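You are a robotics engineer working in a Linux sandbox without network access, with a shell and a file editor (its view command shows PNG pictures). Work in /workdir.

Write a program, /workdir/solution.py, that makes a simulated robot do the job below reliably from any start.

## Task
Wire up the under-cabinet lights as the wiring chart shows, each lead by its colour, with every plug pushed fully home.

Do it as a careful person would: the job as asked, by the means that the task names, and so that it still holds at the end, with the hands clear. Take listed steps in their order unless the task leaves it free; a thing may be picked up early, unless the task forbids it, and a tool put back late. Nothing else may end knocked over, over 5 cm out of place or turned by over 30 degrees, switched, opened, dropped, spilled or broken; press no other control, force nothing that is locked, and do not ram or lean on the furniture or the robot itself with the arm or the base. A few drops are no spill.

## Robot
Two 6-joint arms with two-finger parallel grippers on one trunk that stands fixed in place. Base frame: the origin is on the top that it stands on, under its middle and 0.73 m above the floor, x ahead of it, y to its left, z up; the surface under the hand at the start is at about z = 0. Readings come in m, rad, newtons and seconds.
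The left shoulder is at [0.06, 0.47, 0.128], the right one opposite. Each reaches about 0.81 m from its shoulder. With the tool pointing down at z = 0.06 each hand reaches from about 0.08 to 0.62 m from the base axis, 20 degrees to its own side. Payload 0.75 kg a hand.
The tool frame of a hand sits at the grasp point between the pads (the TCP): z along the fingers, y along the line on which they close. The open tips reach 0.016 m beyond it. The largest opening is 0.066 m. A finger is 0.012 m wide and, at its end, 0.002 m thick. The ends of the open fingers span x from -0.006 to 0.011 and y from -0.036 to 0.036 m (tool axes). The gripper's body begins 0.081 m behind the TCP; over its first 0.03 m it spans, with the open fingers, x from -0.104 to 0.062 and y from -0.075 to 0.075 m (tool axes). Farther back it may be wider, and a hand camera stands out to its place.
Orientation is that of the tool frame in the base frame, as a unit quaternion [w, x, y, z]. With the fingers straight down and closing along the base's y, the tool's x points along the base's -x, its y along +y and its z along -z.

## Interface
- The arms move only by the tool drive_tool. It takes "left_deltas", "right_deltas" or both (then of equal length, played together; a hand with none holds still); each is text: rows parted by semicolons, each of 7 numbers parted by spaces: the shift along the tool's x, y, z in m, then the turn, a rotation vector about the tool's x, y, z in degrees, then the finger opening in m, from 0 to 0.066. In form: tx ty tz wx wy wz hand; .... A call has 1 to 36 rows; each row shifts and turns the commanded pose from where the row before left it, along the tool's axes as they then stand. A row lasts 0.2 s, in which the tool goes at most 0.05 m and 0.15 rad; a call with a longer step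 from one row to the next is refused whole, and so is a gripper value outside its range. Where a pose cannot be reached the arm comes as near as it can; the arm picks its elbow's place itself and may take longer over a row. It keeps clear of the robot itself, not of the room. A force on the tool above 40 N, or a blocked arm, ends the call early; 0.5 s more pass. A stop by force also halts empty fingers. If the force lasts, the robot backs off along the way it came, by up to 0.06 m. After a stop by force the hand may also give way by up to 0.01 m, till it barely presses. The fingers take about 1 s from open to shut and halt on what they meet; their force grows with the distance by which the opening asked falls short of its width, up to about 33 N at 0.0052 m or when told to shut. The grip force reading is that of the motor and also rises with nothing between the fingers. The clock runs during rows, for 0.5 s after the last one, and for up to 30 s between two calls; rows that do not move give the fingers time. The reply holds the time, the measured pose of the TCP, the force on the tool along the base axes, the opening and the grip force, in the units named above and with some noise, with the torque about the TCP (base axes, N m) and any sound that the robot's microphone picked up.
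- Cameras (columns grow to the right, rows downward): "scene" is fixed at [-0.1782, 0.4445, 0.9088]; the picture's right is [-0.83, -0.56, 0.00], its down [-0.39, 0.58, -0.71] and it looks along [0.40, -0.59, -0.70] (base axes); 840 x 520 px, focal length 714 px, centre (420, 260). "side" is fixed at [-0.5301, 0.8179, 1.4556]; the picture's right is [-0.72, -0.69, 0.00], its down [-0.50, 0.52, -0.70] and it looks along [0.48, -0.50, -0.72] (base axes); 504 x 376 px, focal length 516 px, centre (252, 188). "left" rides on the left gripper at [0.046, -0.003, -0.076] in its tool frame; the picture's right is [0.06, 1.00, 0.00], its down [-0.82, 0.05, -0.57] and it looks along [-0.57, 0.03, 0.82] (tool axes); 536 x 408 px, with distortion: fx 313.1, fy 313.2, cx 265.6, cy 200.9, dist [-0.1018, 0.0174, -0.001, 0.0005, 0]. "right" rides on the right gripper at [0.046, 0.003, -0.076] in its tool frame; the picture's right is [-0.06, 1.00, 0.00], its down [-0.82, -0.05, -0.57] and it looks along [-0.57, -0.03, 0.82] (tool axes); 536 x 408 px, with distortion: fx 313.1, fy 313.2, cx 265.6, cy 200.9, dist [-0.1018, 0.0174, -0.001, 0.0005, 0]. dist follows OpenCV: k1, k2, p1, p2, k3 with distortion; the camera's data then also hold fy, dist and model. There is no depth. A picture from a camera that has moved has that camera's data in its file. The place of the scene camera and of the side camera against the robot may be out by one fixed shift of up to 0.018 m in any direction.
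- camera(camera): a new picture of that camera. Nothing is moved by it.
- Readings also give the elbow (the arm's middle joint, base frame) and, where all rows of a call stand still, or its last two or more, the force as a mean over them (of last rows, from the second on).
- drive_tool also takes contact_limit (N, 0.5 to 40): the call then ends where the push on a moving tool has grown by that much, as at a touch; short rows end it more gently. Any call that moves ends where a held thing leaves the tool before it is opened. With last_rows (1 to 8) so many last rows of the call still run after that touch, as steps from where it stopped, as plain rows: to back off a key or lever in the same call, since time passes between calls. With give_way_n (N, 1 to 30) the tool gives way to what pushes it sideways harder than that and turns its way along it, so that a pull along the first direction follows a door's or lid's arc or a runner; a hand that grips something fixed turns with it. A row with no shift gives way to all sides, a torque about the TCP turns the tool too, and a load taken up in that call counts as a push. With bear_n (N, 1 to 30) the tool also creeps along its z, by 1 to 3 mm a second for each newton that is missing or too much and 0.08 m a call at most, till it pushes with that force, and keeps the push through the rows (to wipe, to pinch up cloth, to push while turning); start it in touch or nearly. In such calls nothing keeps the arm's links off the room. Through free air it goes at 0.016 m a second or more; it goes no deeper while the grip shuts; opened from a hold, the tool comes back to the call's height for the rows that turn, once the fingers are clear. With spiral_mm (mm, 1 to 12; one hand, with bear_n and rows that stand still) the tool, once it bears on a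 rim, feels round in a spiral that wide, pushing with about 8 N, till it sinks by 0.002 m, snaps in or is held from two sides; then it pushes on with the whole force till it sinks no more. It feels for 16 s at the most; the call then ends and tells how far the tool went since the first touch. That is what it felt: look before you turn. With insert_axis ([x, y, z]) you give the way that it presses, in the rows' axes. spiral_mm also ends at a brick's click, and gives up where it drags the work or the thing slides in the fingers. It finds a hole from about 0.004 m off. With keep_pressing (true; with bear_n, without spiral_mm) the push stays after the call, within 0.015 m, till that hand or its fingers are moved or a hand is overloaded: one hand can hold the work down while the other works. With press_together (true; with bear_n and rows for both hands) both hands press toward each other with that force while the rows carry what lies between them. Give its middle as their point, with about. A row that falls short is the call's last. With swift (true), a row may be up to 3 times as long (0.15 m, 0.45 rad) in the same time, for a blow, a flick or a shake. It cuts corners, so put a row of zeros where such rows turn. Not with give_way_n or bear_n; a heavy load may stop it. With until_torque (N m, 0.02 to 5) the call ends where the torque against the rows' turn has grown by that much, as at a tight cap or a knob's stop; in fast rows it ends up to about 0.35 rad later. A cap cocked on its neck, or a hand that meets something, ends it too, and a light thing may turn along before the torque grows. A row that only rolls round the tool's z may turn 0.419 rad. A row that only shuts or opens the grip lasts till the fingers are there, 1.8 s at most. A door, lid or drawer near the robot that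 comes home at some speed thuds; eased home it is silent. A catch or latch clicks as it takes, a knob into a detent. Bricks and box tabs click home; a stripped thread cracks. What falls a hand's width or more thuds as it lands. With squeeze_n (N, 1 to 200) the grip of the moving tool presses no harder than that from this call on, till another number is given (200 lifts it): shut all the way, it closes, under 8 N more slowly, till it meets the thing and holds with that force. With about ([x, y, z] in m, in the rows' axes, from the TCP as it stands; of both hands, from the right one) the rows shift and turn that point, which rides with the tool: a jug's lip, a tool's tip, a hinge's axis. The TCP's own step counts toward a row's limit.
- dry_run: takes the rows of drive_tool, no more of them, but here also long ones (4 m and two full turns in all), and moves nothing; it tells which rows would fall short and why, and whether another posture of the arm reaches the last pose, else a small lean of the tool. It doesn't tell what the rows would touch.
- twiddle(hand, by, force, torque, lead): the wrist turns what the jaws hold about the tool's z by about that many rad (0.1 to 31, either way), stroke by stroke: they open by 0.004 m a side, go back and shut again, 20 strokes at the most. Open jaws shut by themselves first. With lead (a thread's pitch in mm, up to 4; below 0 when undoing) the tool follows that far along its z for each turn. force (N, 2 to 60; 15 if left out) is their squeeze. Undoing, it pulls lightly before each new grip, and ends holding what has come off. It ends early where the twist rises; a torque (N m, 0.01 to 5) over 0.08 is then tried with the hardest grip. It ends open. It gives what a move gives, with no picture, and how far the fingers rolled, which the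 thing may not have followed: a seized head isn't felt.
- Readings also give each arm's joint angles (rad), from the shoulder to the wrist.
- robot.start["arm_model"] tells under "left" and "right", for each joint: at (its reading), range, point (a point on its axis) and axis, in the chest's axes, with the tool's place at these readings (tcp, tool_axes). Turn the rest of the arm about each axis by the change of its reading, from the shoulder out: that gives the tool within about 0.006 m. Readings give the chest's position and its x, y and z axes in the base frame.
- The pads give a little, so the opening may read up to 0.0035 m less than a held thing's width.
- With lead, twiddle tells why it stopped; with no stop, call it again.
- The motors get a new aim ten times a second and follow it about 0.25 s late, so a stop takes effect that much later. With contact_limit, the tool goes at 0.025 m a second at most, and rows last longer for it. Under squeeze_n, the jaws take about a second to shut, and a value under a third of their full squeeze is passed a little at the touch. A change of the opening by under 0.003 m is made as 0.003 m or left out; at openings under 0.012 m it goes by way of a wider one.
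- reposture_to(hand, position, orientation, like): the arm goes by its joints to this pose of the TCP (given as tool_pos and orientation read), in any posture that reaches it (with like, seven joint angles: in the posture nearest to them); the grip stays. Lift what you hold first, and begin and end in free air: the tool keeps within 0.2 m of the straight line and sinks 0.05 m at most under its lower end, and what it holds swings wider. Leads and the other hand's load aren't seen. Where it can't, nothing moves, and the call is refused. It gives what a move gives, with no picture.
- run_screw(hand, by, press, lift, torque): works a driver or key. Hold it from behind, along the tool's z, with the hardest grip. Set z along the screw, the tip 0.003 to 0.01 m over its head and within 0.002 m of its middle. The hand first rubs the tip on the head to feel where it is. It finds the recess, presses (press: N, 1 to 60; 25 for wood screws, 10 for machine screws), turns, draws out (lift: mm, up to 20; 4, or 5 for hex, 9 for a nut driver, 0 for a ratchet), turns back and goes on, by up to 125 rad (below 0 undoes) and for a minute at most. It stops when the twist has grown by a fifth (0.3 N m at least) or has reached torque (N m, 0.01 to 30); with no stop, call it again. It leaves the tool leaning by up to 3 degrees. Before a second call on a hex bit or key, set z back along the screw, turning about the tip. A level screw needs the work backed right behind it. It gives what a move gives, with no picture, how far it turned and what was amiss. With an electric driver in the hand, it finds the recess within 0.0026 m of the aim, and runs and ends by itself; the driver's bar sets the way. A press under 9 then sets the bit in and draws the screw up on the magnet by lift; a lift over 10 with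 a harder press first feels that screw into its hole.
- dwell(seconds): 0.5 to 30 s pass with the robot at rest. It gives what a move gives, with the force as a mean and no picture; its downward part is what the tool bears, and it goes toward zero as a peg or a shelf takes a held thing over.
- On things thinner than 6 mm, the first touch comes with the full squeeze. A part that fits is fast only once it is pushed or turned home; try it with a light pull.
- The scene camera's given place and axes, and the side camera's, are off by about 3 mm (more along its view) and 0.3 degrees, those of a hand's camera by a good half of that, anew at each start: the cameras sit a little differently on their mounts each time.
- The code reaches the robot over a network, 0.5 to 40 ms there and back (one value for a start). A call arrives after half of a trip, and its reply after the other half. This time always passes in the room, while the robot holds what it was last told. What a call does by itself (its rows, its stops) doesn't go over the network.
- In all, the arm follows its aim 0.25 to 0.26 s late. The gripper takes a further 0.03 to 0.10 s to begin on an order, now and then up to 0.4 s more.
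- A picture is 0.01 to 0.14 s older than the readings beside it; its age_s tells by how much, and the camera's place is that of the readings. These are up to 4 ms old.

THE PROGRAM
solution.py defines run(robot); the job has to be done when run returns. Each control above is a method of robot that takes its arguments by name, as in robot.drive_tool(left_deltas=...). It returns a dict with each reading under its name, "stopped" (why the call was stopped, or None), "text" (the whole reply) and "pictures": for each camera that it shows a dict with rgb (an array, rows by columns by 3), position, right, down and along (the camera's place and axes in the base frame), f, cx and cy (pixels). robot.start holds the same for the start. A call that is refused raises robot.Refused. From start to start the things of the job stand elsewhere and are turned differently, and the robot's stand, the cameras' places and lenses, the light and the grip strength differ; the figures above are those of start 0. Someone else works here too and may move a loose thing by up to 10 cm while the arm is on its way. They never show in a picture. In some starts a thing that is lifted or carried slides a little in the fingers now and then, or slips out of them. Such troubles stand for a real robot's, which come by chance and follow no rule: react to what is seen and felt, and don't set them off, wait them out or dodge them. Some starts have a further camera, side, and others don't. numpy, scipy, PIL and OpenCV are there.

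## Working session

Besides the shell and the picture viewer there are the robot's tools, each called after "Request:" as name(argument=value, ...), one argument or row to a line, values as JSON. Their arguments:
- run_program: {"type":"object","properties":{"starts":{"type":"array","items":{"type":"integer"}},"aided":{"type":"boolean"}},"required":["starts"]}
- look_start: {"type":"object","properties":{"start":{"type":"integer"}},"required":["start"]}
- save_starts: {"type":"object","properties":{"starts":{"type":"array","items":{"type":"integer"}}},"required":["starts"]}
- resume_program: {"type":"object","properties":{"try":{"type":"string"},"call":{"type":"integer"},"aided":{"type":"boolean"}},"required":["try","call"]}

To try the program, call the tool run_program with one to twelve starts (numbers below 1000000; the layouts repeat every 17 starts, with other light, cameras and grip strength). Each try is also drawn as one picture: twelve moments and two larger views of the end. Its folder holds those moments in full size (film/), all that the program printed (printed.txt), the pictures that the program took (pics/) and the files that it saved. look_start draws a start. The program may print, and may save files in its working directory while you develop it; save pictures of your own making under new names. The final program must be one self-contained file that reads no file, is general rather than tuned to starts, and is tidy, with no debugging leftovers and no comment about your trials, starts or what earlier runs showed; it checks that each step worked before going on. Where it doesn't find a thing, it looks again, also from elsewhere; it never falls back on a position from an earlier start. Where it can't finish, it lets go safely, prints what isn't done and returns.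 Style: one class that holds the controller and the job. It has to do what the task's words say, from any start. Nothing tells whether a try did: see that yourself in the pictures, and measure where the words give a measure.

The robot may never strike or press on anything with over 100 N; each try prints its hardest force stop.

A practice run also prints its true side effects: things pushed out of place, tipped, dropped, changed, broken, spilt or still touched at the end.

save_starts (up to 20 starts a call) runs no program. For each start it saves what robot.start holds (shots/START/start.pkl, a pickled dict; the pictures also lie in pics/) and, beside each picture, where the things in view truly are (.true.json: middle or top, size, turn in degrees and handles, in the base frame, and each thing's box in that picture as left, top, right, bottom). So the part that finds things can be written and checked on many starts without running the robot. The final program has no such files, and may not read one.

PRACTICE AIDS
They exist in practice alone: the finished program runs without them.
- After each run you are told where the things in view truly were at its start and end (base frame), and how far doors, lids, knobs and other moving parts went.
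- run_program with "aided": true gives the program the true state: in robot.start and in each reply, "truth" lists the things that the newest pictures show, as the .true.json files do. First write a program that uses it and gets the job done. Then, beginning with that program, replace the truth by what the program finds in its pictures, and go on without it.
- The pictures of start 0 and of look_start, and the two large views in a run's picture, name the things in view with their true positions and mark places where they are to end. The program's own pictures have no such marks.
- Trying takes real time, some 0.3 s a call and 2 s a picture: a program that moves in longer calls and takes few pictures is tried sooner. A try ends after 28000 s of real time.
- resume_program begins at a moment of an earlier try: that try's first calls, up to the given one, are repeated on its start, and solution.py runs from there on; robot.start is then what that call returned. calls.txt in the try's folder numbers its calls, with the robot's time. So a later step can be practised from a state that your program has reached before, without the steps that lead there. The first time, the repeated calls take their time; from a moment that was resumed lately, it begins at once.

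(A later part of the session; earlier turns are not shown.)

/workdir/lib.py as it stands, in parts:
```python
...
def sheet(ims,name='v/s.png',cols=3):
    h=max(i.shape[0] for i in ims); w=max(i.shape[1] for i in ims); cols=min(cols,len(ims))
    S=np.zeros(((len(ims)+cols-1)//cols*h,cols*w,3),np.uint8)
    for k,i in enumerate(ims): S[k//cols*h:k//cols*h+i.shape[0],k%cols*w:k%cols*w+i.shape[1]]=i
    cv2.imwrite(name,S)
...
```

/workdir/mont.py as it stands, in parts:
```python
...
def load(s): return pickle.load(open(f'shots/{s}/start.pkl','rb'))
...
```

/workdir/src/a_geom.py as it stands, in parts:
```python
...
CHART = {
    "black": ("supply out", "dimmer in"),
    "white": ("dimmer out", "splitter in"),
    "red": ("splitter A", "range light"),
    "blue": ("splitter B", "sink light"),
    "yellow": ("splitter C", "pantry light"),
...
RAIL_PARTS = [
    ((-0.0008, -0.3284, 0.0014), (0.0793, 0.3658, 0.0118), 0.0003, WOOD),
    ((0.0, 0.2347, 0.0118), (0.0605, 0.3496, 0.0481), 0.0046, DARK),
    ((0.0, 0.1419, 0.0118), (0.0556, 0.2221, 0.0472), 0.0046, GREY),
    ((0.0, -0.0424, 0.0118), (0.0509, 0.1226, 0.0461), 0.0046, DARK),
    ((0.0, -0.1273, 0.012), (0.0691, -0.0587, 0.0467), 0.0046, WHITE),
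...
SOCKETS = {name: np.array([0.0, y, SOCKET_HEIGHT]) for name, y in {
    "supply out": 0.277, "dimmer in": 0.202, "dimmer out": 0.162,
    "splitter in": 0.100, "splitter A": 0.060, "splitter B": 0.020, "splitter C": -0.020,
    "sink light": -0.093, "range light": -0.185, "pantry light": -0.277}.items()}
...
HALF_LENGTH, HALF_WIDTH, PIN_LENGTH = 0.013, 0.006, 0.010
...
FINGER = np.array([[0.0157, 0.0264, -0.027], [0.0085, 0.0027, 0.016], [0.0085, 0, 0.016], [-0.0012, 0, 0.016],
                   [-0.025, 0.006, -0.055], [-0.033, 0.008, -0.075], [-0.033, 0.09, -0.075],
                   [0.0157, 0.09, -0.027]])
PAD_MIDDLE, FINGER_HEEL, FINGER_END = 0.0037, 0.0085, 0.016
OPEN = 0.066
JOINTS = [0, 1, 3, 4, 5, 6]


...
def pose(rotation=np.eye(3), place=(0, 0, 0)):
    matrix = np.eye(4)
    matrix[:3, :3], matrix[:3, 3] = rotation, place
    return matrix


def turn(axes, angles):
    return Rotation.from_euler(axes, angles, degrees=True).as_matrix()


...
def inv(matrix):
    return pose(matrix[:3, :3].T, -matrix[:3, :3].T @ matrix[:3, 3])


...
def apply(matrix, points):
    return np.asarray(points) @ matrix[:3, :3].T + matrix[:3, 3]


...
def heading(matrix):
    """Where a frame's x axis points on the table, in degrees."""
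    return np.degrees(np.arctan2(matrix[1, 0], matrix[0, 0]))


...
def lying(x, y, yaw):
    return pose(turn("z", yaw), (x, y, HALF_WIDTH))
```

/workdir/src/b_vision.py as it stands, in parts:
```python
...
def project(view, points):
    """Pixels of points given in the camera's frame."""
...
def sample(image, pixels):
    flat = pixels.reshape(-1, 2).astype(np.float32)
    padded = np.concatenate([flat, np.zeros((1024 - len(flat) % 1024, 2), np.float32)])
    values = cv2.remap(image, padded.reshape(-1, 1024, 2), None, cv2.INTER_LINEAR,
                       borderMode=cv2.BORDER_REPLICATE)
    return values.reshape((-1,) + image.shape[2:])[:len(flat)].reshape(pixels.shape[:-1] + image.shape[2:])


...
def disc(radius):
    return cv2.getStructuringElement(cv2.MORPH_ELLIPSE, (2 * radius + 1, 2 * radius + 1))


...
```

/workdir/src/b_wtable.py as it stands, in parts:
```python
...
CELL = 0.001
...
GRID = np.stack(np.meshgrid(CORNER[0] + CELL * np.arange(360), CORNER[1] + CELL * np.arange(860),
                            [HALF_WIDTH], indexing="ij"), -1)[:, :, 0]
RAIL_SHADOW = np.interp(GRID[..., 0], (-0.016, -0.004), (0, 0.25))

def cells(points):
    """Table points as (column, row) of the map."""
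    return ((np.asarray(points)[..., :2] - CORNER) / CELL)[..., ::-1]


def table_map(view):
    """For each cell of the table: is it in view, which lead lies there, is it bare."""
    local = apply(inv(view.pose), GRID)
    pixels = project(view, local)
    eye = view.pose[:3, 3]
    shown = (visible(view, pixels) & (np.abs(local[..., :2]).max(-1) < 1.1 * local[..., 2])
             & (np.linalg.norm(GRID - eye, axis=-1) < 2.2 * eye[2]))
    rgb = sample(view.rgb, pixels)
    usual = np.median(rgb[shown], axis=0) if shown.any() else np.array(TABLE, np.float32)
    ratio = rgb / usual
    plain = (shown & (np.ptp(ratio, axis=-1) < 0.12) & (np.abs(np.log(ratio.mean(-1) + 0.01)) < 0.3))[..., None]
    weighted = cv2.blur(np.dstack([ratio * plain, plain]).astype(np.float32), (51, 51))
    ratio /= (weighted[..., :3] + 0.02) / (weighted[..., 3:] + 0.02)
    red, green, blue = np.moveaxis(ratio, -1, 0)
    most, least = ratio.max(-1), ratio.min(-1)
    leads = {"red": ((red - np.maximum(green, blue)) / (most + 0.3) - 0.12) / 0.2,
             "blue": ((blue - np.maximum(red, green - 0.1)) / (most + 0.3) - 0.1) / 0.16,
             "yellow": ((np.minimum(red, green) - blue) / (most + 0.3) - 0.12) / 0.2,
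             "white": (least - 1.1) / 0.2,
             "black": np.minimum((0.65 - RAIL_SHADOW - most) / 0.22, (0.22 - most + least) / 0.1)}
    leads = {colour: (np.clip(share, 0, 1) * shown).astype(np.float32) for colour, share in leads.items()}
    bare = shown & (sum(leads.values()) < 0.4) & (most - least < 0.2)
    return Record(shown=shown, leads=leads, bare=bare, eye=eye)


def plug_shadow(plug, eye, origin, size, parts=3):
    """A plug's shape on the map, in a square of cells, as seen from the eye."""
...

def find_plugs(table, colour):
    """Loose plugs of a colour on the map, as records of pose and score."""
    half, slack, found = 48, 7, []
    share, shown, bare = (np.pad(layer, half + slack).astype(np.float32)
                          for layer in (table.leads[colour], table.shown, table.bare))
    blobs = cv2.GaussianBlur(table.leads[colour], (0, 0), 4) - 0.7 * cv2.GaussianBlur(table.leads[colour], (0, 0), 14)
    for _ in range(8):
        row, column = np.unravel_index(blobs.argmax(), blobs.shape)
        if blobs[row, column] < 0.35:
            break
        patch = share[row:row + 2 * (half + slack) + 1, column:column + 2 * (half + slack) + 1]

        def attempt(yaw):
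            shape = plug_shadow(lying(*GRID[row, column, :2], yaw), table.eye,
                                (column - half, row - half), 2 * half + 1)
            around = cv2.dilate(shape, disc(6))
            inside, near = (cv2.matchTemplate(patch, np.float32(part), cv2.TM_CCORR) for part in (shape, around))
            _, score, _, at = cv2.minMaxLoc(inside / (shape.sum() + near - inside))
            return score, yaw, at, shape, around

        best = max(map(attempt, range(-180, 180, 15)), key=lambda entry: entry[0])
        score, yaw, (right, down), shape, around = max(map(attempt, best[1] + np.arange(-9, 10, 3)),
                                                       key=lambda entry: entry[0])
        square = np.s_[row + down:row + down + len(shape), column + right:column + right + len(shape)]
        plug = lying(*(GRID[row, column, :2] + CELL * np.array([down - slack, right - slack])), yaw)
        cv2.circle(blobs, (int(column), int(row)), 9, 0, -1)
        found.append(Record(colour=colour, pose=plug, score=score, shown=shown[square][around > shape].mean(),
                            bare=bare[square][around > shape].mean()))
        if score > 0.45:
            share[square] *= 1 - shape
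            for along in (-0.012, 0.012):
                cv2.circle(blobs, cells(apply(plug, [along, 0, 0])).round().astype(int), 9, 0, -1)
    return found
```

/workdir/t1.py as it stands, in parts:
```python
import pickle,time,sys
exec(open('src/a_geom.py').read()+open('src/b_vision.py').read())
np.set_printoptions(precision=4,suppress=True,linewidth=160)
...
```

```bash
cd /workdir
python3 - <<'EOF'
import re
p='src/a_geom.py'; s=open(p).read()
s=s.replace('''OPEN = 0.066
JOINTS = [0, 1, 3, 4, 5, 6]
''','''OPEN, NARROW = 0.066, 0.024
JOINTS = [0, 1, 3, 4, 5, 6]
STIFFNESS = np.array([45.0, 265.0, 227.0, 45.0, 260.0, 45.0])

# What the hand keeps clear of, beside the rail: the chart and the things beyond the rail's left end.
KEEP_OUT = [((0.095, -0.4, 0.0), (0.3, 0.4, 0.18)), ((-0.5, 0.405, 0.0), (0.3, 0.9, 0.105))]
''')
s+='''

def seated(socket, roll=0.0):
    return pose(turn("x", roll), SOCKETS[socket] - [HALF_LENGTH, 0, 0])


def withdrawn(tool, by):
    return tool @ pose(place=(0, 0, -by))


def hand_points(opening):
    """Points on the fingers and on the gripper's body."""
    fingers = [(x, side * (opening / 2 + y), FINGER_END - rise)
               for rise in np.arange(0, 0.06, 0.004) for side in (1, -1)
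               for x in np.linspace(FINGER[3, 0] - 0.335 * rise, FINGER_HEEL + 0.17 * rise, 4)
               for y in np.linspace(0, min(0.0027 + 0.55 * rise, 0.028), 3)]
    return np.array(fingers + list(product(np.linspace(-0.104, 0.062, 9), np.linspace(-0.075, 0.075, 9),
                                           (-0.081, -0.111))))


HAND = hand_points(NARROW)


def gap_to(tool, filled):
    """How near the hand comes to the fixed things and to the plugs in those sockets."""
    boxes = [part[:2] for part in RAIL_PARTS] + KEEP_OUT
    boxes += [(SOCKETS[name] - [0.036, HALF_WIDTH, HALF_WIDTH], SOCKETS[name] + [0, HALF_WIDTH, HALF_WIDTH])
              for name in filled]
    low, high = np.moveaxis(np.array(boxes), 1, 0)
    points = apply(tool, HAND)[:, None]
    return np.maximum(low - points, points - high).max(2).min()
'''
open(p,'w').write(s)

p='src/b_wtable.py'; s=open(p).read()
s=s.replace('''    bare = shown & (sum(leads.values()) < 0.4) & (most - least < 0.2)
''','''    bare = shown & (sum(leads.values()) < 0.4) & (most - least < 0.2)
''')
old=s[s.index('def find_plugs'):]
new='''def find_plugs(table, colour):
    """Loose plugs of a colour on the map, as records of pose and score."""
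    half, slack, found = 48, 7, []
    others = sum(layer for name, layer in table.leads.items() if name != colour)
    known = table.shown * (1 - 0.7 * np.minimum(others, 1))
    share, known, shown, bare = (np.pad(layer, half + slack).astype(np.float32)
                                 for layer in (table.leads[colour], known, table.shown, table.bare))
    blobs = cv2.GaussianBlur(table.leads[colour], (0, 0), 4) - 0.7 * cv2.GaussianBlur(table.leads[colour], (0, 0), 14)
    for _ in range(8):
        row, column = np.unravel_index(blobs.argmax(), blobs.shape)
        if blobs[row, column] < 0.3:
            break
        window = np.s_[row:row + 2 * (half + slack) + 1, column:column + 2 * (half + slack) + 1]

        def attempt(yaw):
            shape = plug_shadow(lying(*GRID[row, column, :2], yaw), table.eye,
                                (column - half, row - half), 2 * half + 1)
            around = cv2.dilate(shape, disc(6))
            inside, near, area = (cv2.matchTemplate(layer[window], np.float32(part), cv2.TM_CCORR)
                                  for layer, part in ((share, shape), (share, around), (known, shape)))
            _, score, _, at = cv2.minMaxLoc(inside / (0.8 * area + 0.2 * shape.sum() + near - inside))
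            return score, yaw, at, shape, around

        best = max(map(attempt, range(-180, 180, 15)), key=lambda entry: entry[0])
        score, yaw, (right, down), shape, around = max(map(attempt, best[1] + np.arange(-9, 10, 3)),
                                                       key=lambda entry: entry[0])
        square = np.s_[row + down:row + down + len(shape), column + right:column + right + len(shape)]
        plug = lying(*(GRID[row, column, :2] + CELL * np.array([down - slack, right - slack])), yaw)
        cv2.circle(blobs, (int(column), int(row)), 9, 0, -1)
        in_view = shown[square][around > shape].mean()
        if score > 0.5 and in_view > 0.6 and bare[square][around > shape].mean() > 0.35 * in_view:
            found.append(Record(colour=colour, pose=plug, score=score * min(in_view + 0.1, 1)))
        if score > 0.45:
            share[square] *= 1 - shape
            for along in (-0.012, 0.012):
                cv2.circle(blobs, cells(apply(plug, [along, 0, 0])).round().astype(int), 9, 0, -1)
    return found


def clutter(table, plug):
    """For each place along a plug, how much lies where the fingers would come down beside it."""
    middle = cells(plug[:3, 3]).round().astype(int)
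    own = cv2.dilate(plug_shadow(plug, table.eye, middle - 48, 97, parts=2), disc(2)).astype(np.float32)
    found = {}
    for along in PLACES:
        zones = [cells(apply(plug, [(along + x, side * y, 0) for x, y in product(
            np.arange(-0.008, 0.0071, CELL), np.arange(0.007, 0.0161, CELL))])) for side in (1, -1)]
        found[along] = max((sample(np.float32(table.shown & ~table.bare), zone)
                            * (1 - sample(own, zone - middle + 48))).mean() for zone in zones)
    return found
'''
s=s.replace(old,new)
s=s.replace('''RAIL_SHADOW =''','''PLACES = (-0.002, -0.005, 0.001, -0.008, 0.004)
RAIL_SHADOW =''')
open(p,'w').write(s)
EOF
cat > t6.py <<'EOF'
from lib import *
D=pickle.load(open('views005.pkl','rb')); S=[]
for r,(tr,B,V) in D.items():
    best={}
    for i,v in V.items():
        if i<8: continue
        t0=time.time(); tb=table_map(v); t1=time.time()
        for c in CHART:
            for f in find_plugs(tb,c):
                T=[(np.linalg.norm(apply(B,t['centre'])[:2]-f.pose[:2,3]),k,t) for k,t in enumerate(tr) if t['name']==c+' plug']; d,k,t=min(T,key=lambda x:x[0])
                dy=(heading(f.pose)-t['yaw']-90+180)%360-180
                ok=d<.02 and abs(dy)<20
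                S.append((ok,f.score,d*1e3,dy,c,r[-2:],i,np.round(list(clutter(tb,f.pose).values()),2)))
                if ok and i<=16: best[k]=max(best.get(k,0),f.score)
    print(r,len(best),np.round(sorted(best.values()),2),'%.2f %.2f'%(t1-t0,time.time()-t1))
for s in sorted([s for s in S if not s[0]],key=lambda s:-s[1])[:14]: print('BAD',np.round(s[1:4],2),s[4:7])
for s in S:
    if s[0] and s[6]>16: print(np.round(s[1:4],2),s[4:7],s[7])
EOF
python3 t6.py
```

```text
runs/005_start1 10 [0.65 0.76 0.79 0.8  0.84 0.85 0.86 0.86 0.87 0.9 ] 0.10 1.00
runs/005_start10 10 [0.8  0.8  0.8  0.83 0.85 0.85 0.86 0.87 0.88 0.89] 0.10 1.34
runs/005_start13 9 [0.69 0.82 0.82 0.83 0.84 0.84 0.86 0.86 0.89] 0.10 0.57
runs/005_start15 10 [0.79 0.82 0.86 0.86 0.86 0.86 0.86 0.87 0.87 0.88] 0.10 1.31
runs/005_start2 10 [0.79 0.8  0.8  0.84 0.85 0.86 0.87 0.87 0.87 0.88] 0.10 1.25
runs/005_start3 10 [0.69 0.74 0.86 0.86 0.86 0.87 0.87 0.87 0.87 0.88] 0.10 0.79
runs/005_start5 10 [0.56 0.75 0.8  0.83 0.83 0.85 0.85 0.86 0.87 0.88] 0.10 0.59
runs/005_start7 10 [0.75 0.77 0.79 0.8  0.85 0.86 0.87 0.88 0.89 0.9 ] 0.10 1.04
BAD [  0.73  11.28 172.  ] ('black', '13', 12)
BAD [   0.68   11.82 -177.  ] ('white', 't3', 16)
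BAD [   0.68   10.85 -170.  ] ('black', 't2', 18)
BAD [   0.66    8.69 -179.  ] ('black', '13', 18)
BAD [   0.64   18.76 -170.  ] ('black', 't1', 18)
BAD [   0.64  522.81 -102.  ] ('blue', '10', 8)
BAD [   0.63   10.25 -174.  ] ('yellow', '13', 12)
BAD [   0.61   10.3  -177.  ] ('yellow', '13', 10)
BAD [  0.59   4.9  176.  ] ('black', 't7', 18)
BAD [  0.57 111.52 175.  ] ('blue', '13', 12)
BAD [  0.56  72.69 172.  ] ('blue', '15', 14)
BAD [   0.56    7.56 -171.  ] ('white', 't3', 22)
BAD [  0.55 105.93  18.  ] ('blue', 't1', 12)
BAD [   0.55  133.66 -165.  ] ('blue', 't1', 20)
[ 0.79 13.    1.  ] ('black', 't1', 18) [0.03 0.   0.1  0.   0.22]
[0.85 9.91 0.  ] ('blue', 't1', 18) [0. 0. 0. 0. 0.]
[ 0.88 11.14  0.  ] ('blue', 't1', 18) [0. 0. 0. 0. 0.]
[ 0.58 12.01  7.  ] ('black', 't1', 20) [0.05 0.03 0.16 0.02 0.26]
[ 0.74 12.81 -2.  ] ('black', 't1', 20) [0.55 0.47 0.57 0.4  0.55]
[ 0.9  13.11  0.  ] ('blue', 't1', 20) [0. 0. 0. 0. 0.]
[ 0.86 10.89  0.  ] ('blue', 't1', 20) [0. 0. 0. 0. 0.]
[ 0.77 12.79  0.  ] ('white', 't1', 22) [0.   0.   0.   0.01 0.  ]
[ 0.81 12.55  0.  ] ('white', 't1', 22) [0.03 0.02 0.04 0.   0.05]
[ 0.72 12.    3.  ] ('white', 't1', 24) [0.06 0.04 0.06 0.05 0.05]
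[ 0.82 12.55  0.  ] ('white', 't1', 24) [0. 0. 0. 0. 0.]
[0.71 3.76 5.  ] ('black', '10', 18) [0.03 0.02 0.03 0.02 0.12]
[ 0.74  6.91 -1.  ] ('black', '10', 18) [0.02 0.01 0.02 0.01 0.02]
[0.51 6.7  0.  ] ('white', '10', 18) [0.   0.   0.   0.01 0.  ]
[0.64 4.97 0.  ] ('white', '10', 18) [0.   0.   0.   0.01 0.  ]
[0.89 6.77 0.  ] ('blue', '10', 18) [0. 0. 0. 0. 0.]
[0.86 6.84 0.  ] ('blue', '10', 18) [0. 0. 0. 0. 0.]
[ 0.76  6.33 -1.  ] ('black', '10', 20) [0.02 0.01 0.05 0.   0.08]
[ 0.8   6.91 -1.  ] ('black', '10', 20) [0.   0.   0.   0.01 0.  ]
[0.88 6.84 0.  ] ('blue', '10', 20) [0. 0. 0. 0. 0.]
[0.82 7.64 0.  ] ('blue', '10', 20) [0. 0. 0. 0. 0.]
[ 0.84  6.35 -2.  ] ('yellow', '10', 20) [0.   0.   0.   0.01 0.  ]
[ 0.81  5.06 -1.  ] ('black', '10', 22) [0. 0. 0. 0. 0.]
[0.84 6.7  0.  ] ('white', '10', 22) [0. 0. 0. 0. 0.]
[0.78 6.31 0.  ] ('white', '10', 22) [0.06 0.05 0.06 0.04 0.05]
[0.7  5.06 2.  ] ('black', '10', 24) [0. 0. 0. 0. 0.]
[0.83 4.65 2.  ] ('black', '10', 24) [0.   0.   0.01 0.   0.07]
[0.73 5.86 0.  ] ('white', '10', 24) [0.01 0.01 0.01 0.01 0.01]
[0.83 6.31 0.  ] ('white', '10', 24) [0.04 0.03 0.06 0.01 0.07]
[0.88 6.84 0.  ] ('blue', '10', 24) [0. 0. 0. 0. 0.]
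[0.8  9.58 1.  ] ('black', '13', 18) [0. 0. 0. 0. 0.]
[ 0.91 11.57 -2.  ] ('blue', '13', 18) [0.02 0.02 0.02 0.01 0.02]
[ 0.84 11.12 -2.  ] ('black', '13', 20) [0. 0. 0. 0. 0.]
[ 0.78 10.75 -2.  ] ('black', '13', 20) [0.31 0.37 0.27 0.47 0.21]
[ 0.89 11.68 -2.  ] ('blue', '13', 20) [0.07 0.07 0.06 0.05 0.08]
[ 0.83 10.96  1.  ] ('blue', '13', 20) [0. 0. 0. 0. 0.]
[ 0.46 13.87 -2.  ] ('white', '13', 22) [0.09 0.08 0.09 0.06 0.06]
[ 0.84 12.12  1.  ] ('white', '13', 22) [0. 0. 0. 0. 0.]
[ 0.85 12.04  1.  ] ('white', '13', 24) [0. 0. 0. 0. 0.]
[ 0.75 12.12  1.  ] ('white', '13', 24) [0. 0. 0. 0. 0.]
[0.82 3.69 0.  ] ('black', '15', 18) [0. 0. 0. 0. 0.]
[0.66 2.95 2.  ] ('black', '15', 18) [0.48 0.39 0.55 0.31 0.55]
[0.89 2.43 1.  ] ('blue', '15', 18) [0.01 0.01 0.01 0.01 0.01]
[ 0.69  3.36 -1.  ] ('black', '15', 20) [0.55 0.43 0.64 0.34 0.71]
[0.82 5.07 0.  ] ('black', '15', 20) [0. 0. 0. 0. 0.]
[0.81 5.02 0.  ] ('white', '15', 22) [0.07 0.06 0.08 0.05 0.07]
[ 0.63  6.98 -6.  ] ('white', '15', 22) [0.19 0.15 0.18 0.13 0.15]
[0.84 4.6  0.  ] ('black', '15', 24) [0. 0. 0. 0. 0.]
[0.78 5.11 0.  ] ('white', '15', 24) [0. 0. 0. 0. 0.]
[0.82 4.8  0.  ] ('white', '15', 24) [0.   0.   0.01 0.01 0.01]
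[ 0.85 10.32  1.  ] ('black', 't2', 18) [0. 0. 0. 0. 0.]
[0.93 8.9  0.  ] ('blue', 't2', 18) [0.12 0.2  0.07 0.35 0.05]
[ 0.56 14.25 -1.  ] ('yellow', 't2', 18) [0. 0. 0. 0. 0.]
[ 0.84 11.09  1.  ] ('black', 't2', 20) [0. 0. 0. 0. 0.]
[0.84 9.18 1.  ] ('black', 't2', 20) [0. 0. 0. 0. 0.]
[0.91 8.9  0.  ] ('blue', 't2', 20) [0.27 0.37 0.2  0.47 0.18]
[0.74 9.51 0.  ] ('white', 't2', 22) [0.01 0.   0.01 0.01 0.01]
[0.83 9.51 0.  ] ('white', 't2', 22) [0.1  0.07 0.12 0.04 0.13]
[0.83 9.69 1.  ] ('black', 't2', 24) [0. 0. 0. 0. 0.]
[0.76 9.05 3.  ] ('white', 't2', 24) [0.03 0.02 0.03 0.03 0.03]
[0.83 9.51 0.  ] ('white', 't2', 24) [0.03 0.02 0.03 0.01 0.03]
[0.71 7.93 5.  ] ('black', 't3', 18) [0.02 0.02 0.02 0.02 0.02]
[ 0.81 10.56 -1.  ] ('black', 't3', 18) [0. 0. 0. 0. 0.]
[ 0.7  11.82  0.  ] ('white', 't3', 18) [0. 0. 0. 0. 0.]
[ 0.85 11.97 -1.  ] ('black', 't3', 20) [0. 0. 0. 0. 0.]
[ 0.86 10.78 -1.  ] ('black', 't3', 20) [0. 0. 0. 0. 0.]
[0.43 9.61 0.  ] ('white', 't3', 20) [0. 0. 0. 0. 0.]
[0.36 6.83 3.  ] ('white', 't3', 20) [0. 0. 0. 0. 0.]
[0.65 7.76 2.  ] ('black', 't3', 22) [0.07 0.04 0.08 0.03 0.08]
[ 0.73 12.37  0.  ] ('white', 't3', 22) [0.   0.   0.   0.   0.02]
[ 0.53  7.31 -1.  ] ('black', 't3', 24) [0.02 0.02 0.02 0.01 0.02]
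[ 0.79 11.92 -1.  ] ('black', 't3', 24) [0. 0. 0. 0. 0.]
[ 0.57 12.27  3.  ] ('white', 't3', 24) [0.14 0.11 0.14 0.1  0.16]
[ 0.72 12.54  0.  ] ('white', 't3', 24) [0. 0. 0. 0. 0.]
[ 0.71  6.43 -2.  ] ('black', 't5', 18) [0.   0.   0.   0.01 0.  ]
[ 0.51  6.02 -8.  ] ('black', 't5', 18) [0.19 0.14 0.25 0.09 0.28]
[0.9 6.4 1. ] ('blue', 't5', 18) [0. 0. 0. 0. 0.]
[0.65 6.43 1.  ] ('black', 't5', 20) [0. 0. 0. 0. 0.]
[0.82 6.77 1.  ] ('black', 't5', 20) [0. 0. 0. 0. 0.]
[0.88 6.73 1.  ] ('blue', 't5', 20) [0.05 0.05 0.04 0.04 0.04]
[ 0.82  7.78 -1.  ] ('white', 't5', 22) [0. 0. 0. 0. 0.]
[ 0.71  8.1  -1.  ] ('white', 't5', 22) [0. 0. 0. 0. 0.]
[ 0.76  8.38 -1.  ] ('white', 't5', 24) [0. 0. 0. 0. 0.]
[ 0.43  8.76 -1.  ] ('white', 't5', 24) [0. 0. 0. 0. 0.]
[0.8  4.59 2.  ] ('black', 't7', 18) [0.21 0.21 0.22 0.22 0.24]
[ 0.9   6.44 -1.  ] ('blue', 't7', 18) [0. 0. 0. 0. 0.]
[ 0.9   6.62 -1.  ] ('blue', 't7', 18) [0.02 0.01 0.03 0.   0.09]
[ 0.77  5.3  -1.  ] ('black', 't7', 20) [0.42 0.3  0.52 0.16 0.57]
[0.77 5.5  2.  ] ('black', 't7', 20) [0.11 0.11 0.11 0.17 0.09]
[ 0.85  6.39 -1.  ] ('blue', 't7', 20) [0. 0. 0. 0. 0.]
[ 0.89  6.62 -1.  ] ('blue', 't7', 20) [0.03 0.   0.07 0.   0.14]
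[0.83 5.97 1.  ] ('white', 't7', 22) [0.02 0.02 0.02 0.02 0.02]
[ 0.61  8.32 -5.  ] ('white', 't7', 22) [0.06 0.04 0.09 0.03 0.09]
[0.75 4.02 4.  ] ('white', 't7', 24) [0.04 0.06 0.04 0.06 0.02]
[0.83 5.18 1.  ] ('white', 't7', 24) [0. 0. 0. 0. 0.]
[ 0.53  6.39 -1.  ] ('blue', 't7', 24) [0.01 0.   0.01 0.   0.01]
```

```bash
cd /workdir && cat > t12.py <<'EOF'
from lib import *
D=pickle.load(open('views005.pkl','rb')); ims=[]
for r,i,c in (('13',12,'black'),('3',16,'white'),('2',18,'black'),('13',18,'black'),('1',18,'black'),('13',12,'yellow'),('7',18,'black'),('1',20,'black')):
    tr,B,V=D['runs/005_start'+r]; v=V[i]; tb=table_map(v)
    F=find_plugs(tb,c); f=max(F,key=lambda f:abs(heading(f.pose)) if (r,i)!=('1',20) else -f.score)
    m=cells(f.pose[:3,3]).round().astype(int)
    rgb=sample(v.rgb,project(v,apply(inv(v.pose),GRID)))[...,::-1]
    im=sum(tb.leads[k][...,None]*np.array(b) for k,b in zip(CHART,[(160,0,160),(255,255,255),(0,0,255),(255,0,0),(0,255,255)]))+tb.bare[...,None]*60
    cr=lambda a:cv2.resize(np.clip(np.pad(a,((50,50),(50,50),(0,0))),0,255).astype(np.uint8)[m[1]:m[1]+100,m[0]:m[0]+100][::-1,::-1],None,fx=2.5,fy=2.5)
    ims+= [cr(rgb),cr(im)]
sheet(ims,cols=4)
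EOF
python3 t12.py
```

```text
(no output)
```

View /workdir/v/s.png

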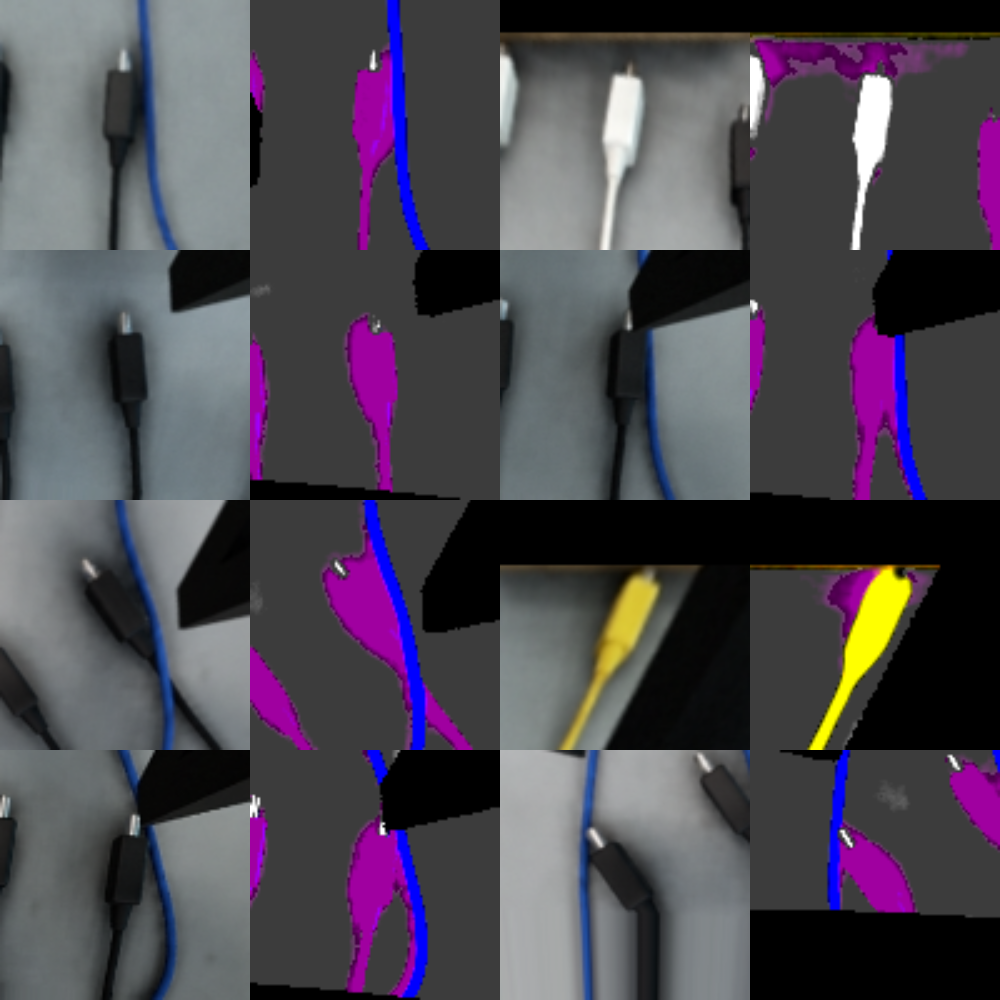

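```bash
cd /workdir && python3 - <<'EOF'
p='src/b_wtable.py'; s=open(p).read()
s=s.replace('''    bare = shown & (sum(leads.values()) < 0.4) & (most - least < 0.2)
    return Record(shown=shown, leads=leads, bare=bare, eye=eye)
''','''    bare = shown & (sum(leads.values()) < 0.4) & (most - least < 0.2)
    taken = np.minimum(sum(leads.values()) - leads["black"] * np.clip((most - 0.3) / 0.12, 0, 1), 1)
    return Record(shown=shown, leads=leads, bare=bare, taken=taken.astype(np.float32), eye=eye)
''')
old=s[s.index('def find_plugs'):]
new='''def axis_line(plug, first, last, origin, size):
    """A stretch of a plug's axis on the map, as weights that add up to one."""
    line = np.zeros((size, size), np.float32)
    ends = (cells(apply(plug, [(first, 0, 0), (last, 0, 0)])) - origin).round().astype(int)
    cv2.line(line, *map(tuple, ends.tolist()), 1.0)
    return line / line.sum()


def find_plugs(table, colour):
    """Loose plugs of a colour on the map, as records of pose and score."""
    half, slack, found = 48, 7, []
    others = sum(layer for name, layer in table.leads.items() if name != colour)
    known = table.shown * (1 - 0.7 * np.minimum(others, 1))
    cable = np.maximum(cv2.dilate(table.leads[colour], disc(2)), 0.4 * (1 - known))
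    share, known, cable, shown, bare = (np.pad(layer, half + slack).astype(np.float32)
                                        for layer in (table.leads[colour], known, cable, table.shown, table.bare))
    blobs = cv2.GaussianBlur(table.leads[colour], (0, 0), 4) - 0.7 * cv2.GaussianBlur(table.leads[colour], (0, 0), 14)
    for _ in range(8):
        row, column = np.unravel_index(blobs.argmax(), blobs.shape)
        if blobs[row, column] < 0.3:
            break
        window = np.s_[row:row + 2 * (half + slack) + 1, column:column + 2 * (half + slack) + 1]
        frame = (column - half, row - half), 2 * half + 1

        def attempt(yaw):
            plug = lying(*GRID[row, column, :2], yaw)
            shape = plug_shadow(plug, table.eye, *frame)
            around = cv2.dilate(shape, disc(6))
            way = axis_line(plug, -0.034, -0.021, *frame) - axis_line(plug, 0.023, 0.036, *frame)
            inside, near, area, direction = (
                cv2.matchTemplate(layer[window], np.float32(part), cv2.TM_CCORR)
                for layer, part in ((share, shape), (share, around), (known, shape), (cable, way)))
            overlap = inside / (0.7 * area + 0.3 * shape.sum() + near - inside)
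            _, score, _, at = cv2.minMaxLoc(overlap + 0.2 * (direction - 1))
            return score, yaw, at, shape, around

        best = max(map(attempt, range(-180, 180, 15)), key=lambda entry: entry[0])
        score, yaw, (right, down), shape, around = max(map(attempt, best[1] + np.arange(-9, 10, 3)),
                                                       key=lambda entry: entry[0])
        square = np.s_[row + down:row + down + len(shape), column + right:column + right + len(shape)]
        plug = lying(*(GRID[row, column, :2] + CELL * np.array([down - slack, right - slack])), yaw)
        cv2.circle(blobs, (int(column), int(row)), 9, 0, -1)
        in_view = shown[square][around > shape].mean()
        if score > 0.4 and in_view > 0.6 and bare[square][around > shape].mean() > 0.3 * in_view:
            found.append(Record(colour=colour, pose=plug, score=score * min(in_view + 0.1, 1)))
        if score > 0.4:
            share[square] *= 1 - shape
            for along in (-0.012, 0.012):
                cv2.circle(blobs, cells(apply(plug, [along, 0, 0])).round().astype(int), 9, 0, -1)
    return found


def clutter(table, plug):
    """For each place along a plug, how much lies where the fingers would come down beside it."""
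    middle = cells(plug[:3, 3]).round().astype(int)
    own = cv2.dilate(plug_shadow(plug, table.eye, middle - 48, 97, parts=2), disc(2)).astype(np.float32)
    found = {}
    for along in PLACES:
        zones = [cells(apply(plug, [(along + x, side * y, 0) for x, y in product(
            np.arange(-0.008, 0.0071, CELL), np.arange(0.007, 0.0161, CELL))])) for side in (1, -1)]
        found[along] = max((sample(table.taken, zone) * (1 - sample(own, zone - middle + 48))).mean()
                           for zone in zones)
    return found
'''
s=s.replace(old,new)
open(p,'w').write(s)
p='t6.py'; s=open(p).read()
s=s.replace("if s[0] and s[6]>16:","if s[0] and s[6]>16 and s[7].max()>.12:")
open(p,'w').write(s)
EOF
python3 t6.py
```

```text
runs/005_start1 10 [0.6  0.76 0.77 0.79 0.84 0.85 0.85 0.86 0.87 0.9 ] 0.09 1.33
runs/005_start10 10 [0.79 0.8  0.8  0.83 0.85 0.85 0.85 0.86 0.87 0.88] 0.09 1.78
runs/005_start13 10 [0.79 0.81 0.82 0.82 0.83 0.84 0.84 0.86 0.86 0.88] 0.10 0.79
runs/005_start15 10 [0.78 0.78 0.84 0.84 0.85 0.85 0.86 0.87 0.87 0.88] 0.10 1.86
runs/005_start2 10 [0.79 0.8  0.8  0.84 0.85 0.85 0.85 0.86 0.87 0.88] 0.10 1.67
runs/005_start3 10 [0.73 0.74 0.86 0.86 0.86 0.87 0.87 0.87 0.87 0.88] 0.10 1.10
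runs/005_start5 10 [0.69 0.75 0.8  0.81 0.83 0.85 0.85 0.85 0.87 0.88] 0.10 0.81
runs/005_start7 10 [0.7  0.75 0.79 0.8  0.85 0.86 0.87 0.87 0.88 0.89] 0.10 1.59
BAD [   0.62   22.15 -170.  ] ('black', 't1', 18)
BAD [ 0.6  72.74 -4.  ] ('black', '15', 20)
BAD [  0.56  74.1  172.  ] ('blue', '15', 20)
BAD [  0.55 111.52 175.  ] ('blue', '13', 12)
BAD [  0.54  74.86 172.  ] ('blue', '15', 14)
BAD [ 0.5  70.64  7.  ] ('blue', '15', 12)
BAD [   0.5   117.53 -162.  ] ('blue', 't1', 12)
BAD [   0.49  169.31 -163.  ] ('red', '15', 10)
BAD [   0.47  173.78 -163.  ] ('red', '15', 12)
BAD [   0.47  134.77 -165.  ] ('blue', 't1', 18)
BAD [   0.47   88.08 -179.  ] ('black', 't5', 14)
BAD [  0.47 104.19 174.  ] ('yellow', '15', 12)
BAD [   0.46  133.66 -165.  ] ('blue', 't1', 20)
BAD [  0.46 109.13 174.  ] ('yellow', '15', 10)
[ 0.77 12.17  1.  ] ('black', 't1', 18) [0.06 0.01 0.15 0.   0.24]
[ 0.45  2.37 -8.  ] ('black', 't1', 18) [0.48 0.56 0.38 0.61 0.27]
[ 0.53 10.22  7.  ] ('black', 't1', 20) [0.07 0.01 0.16 0.02 0.24]
[ 0.7  11.99 -5.  ] ('black', 't1', 20) [0.46 0.45 0.45 0.45 0.42]
[0.7  8.01 4.  ] ('black', '13', 18) [0.32 0.34 0.3  0.39 0.29]
[0.72 9.94 1.  ] ('black', '13', 20) [0.37 0.41 0.34 0.44 0.31]
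[0.64 3.22 2.  ] ('black', '15', 18) [0.52 0.46 0.5  0.4  0.41]
[ 0.68  3.36 -1.  ] ('black', '15', 20) [0.52 0.43 0.54 0.34 0.5 ]
[0.84 4.09 1.  ] ('blue', '15', 20) [0.37 0.28 0.47 0.22 0.55]
[0.88 8.9  0.  ] ('blue', 't2', 18) [0.09 0.17 0.05 0.28 0.02]
[0.88 9.24 3.  ] ('blue', 't2', 20) [0.31 0.4  0.24 0.46 0.16]
[0.56 7.76 3.  ] ('blue', 't2', 20) [0.29 0.3  0.25 0.28 0.21]
[0.78 4.59 2.  ] ('black', 't7', 18) [0.2  0.2  0.22 0.21 0.24]
[0.67 3.51 5.  ] ('black', 't7', 18) [0.35 0.25 0.42 0.15 0.47]
[ 0.69  6.06 -1.  ] ('black', 't7', 20) [0.37 0.31 0.41 0.22 0.39]
[0.76 5.5  2.  ] ('black', 't7', 20) [0.11 0.11 0.1  0.16 0.09]
```

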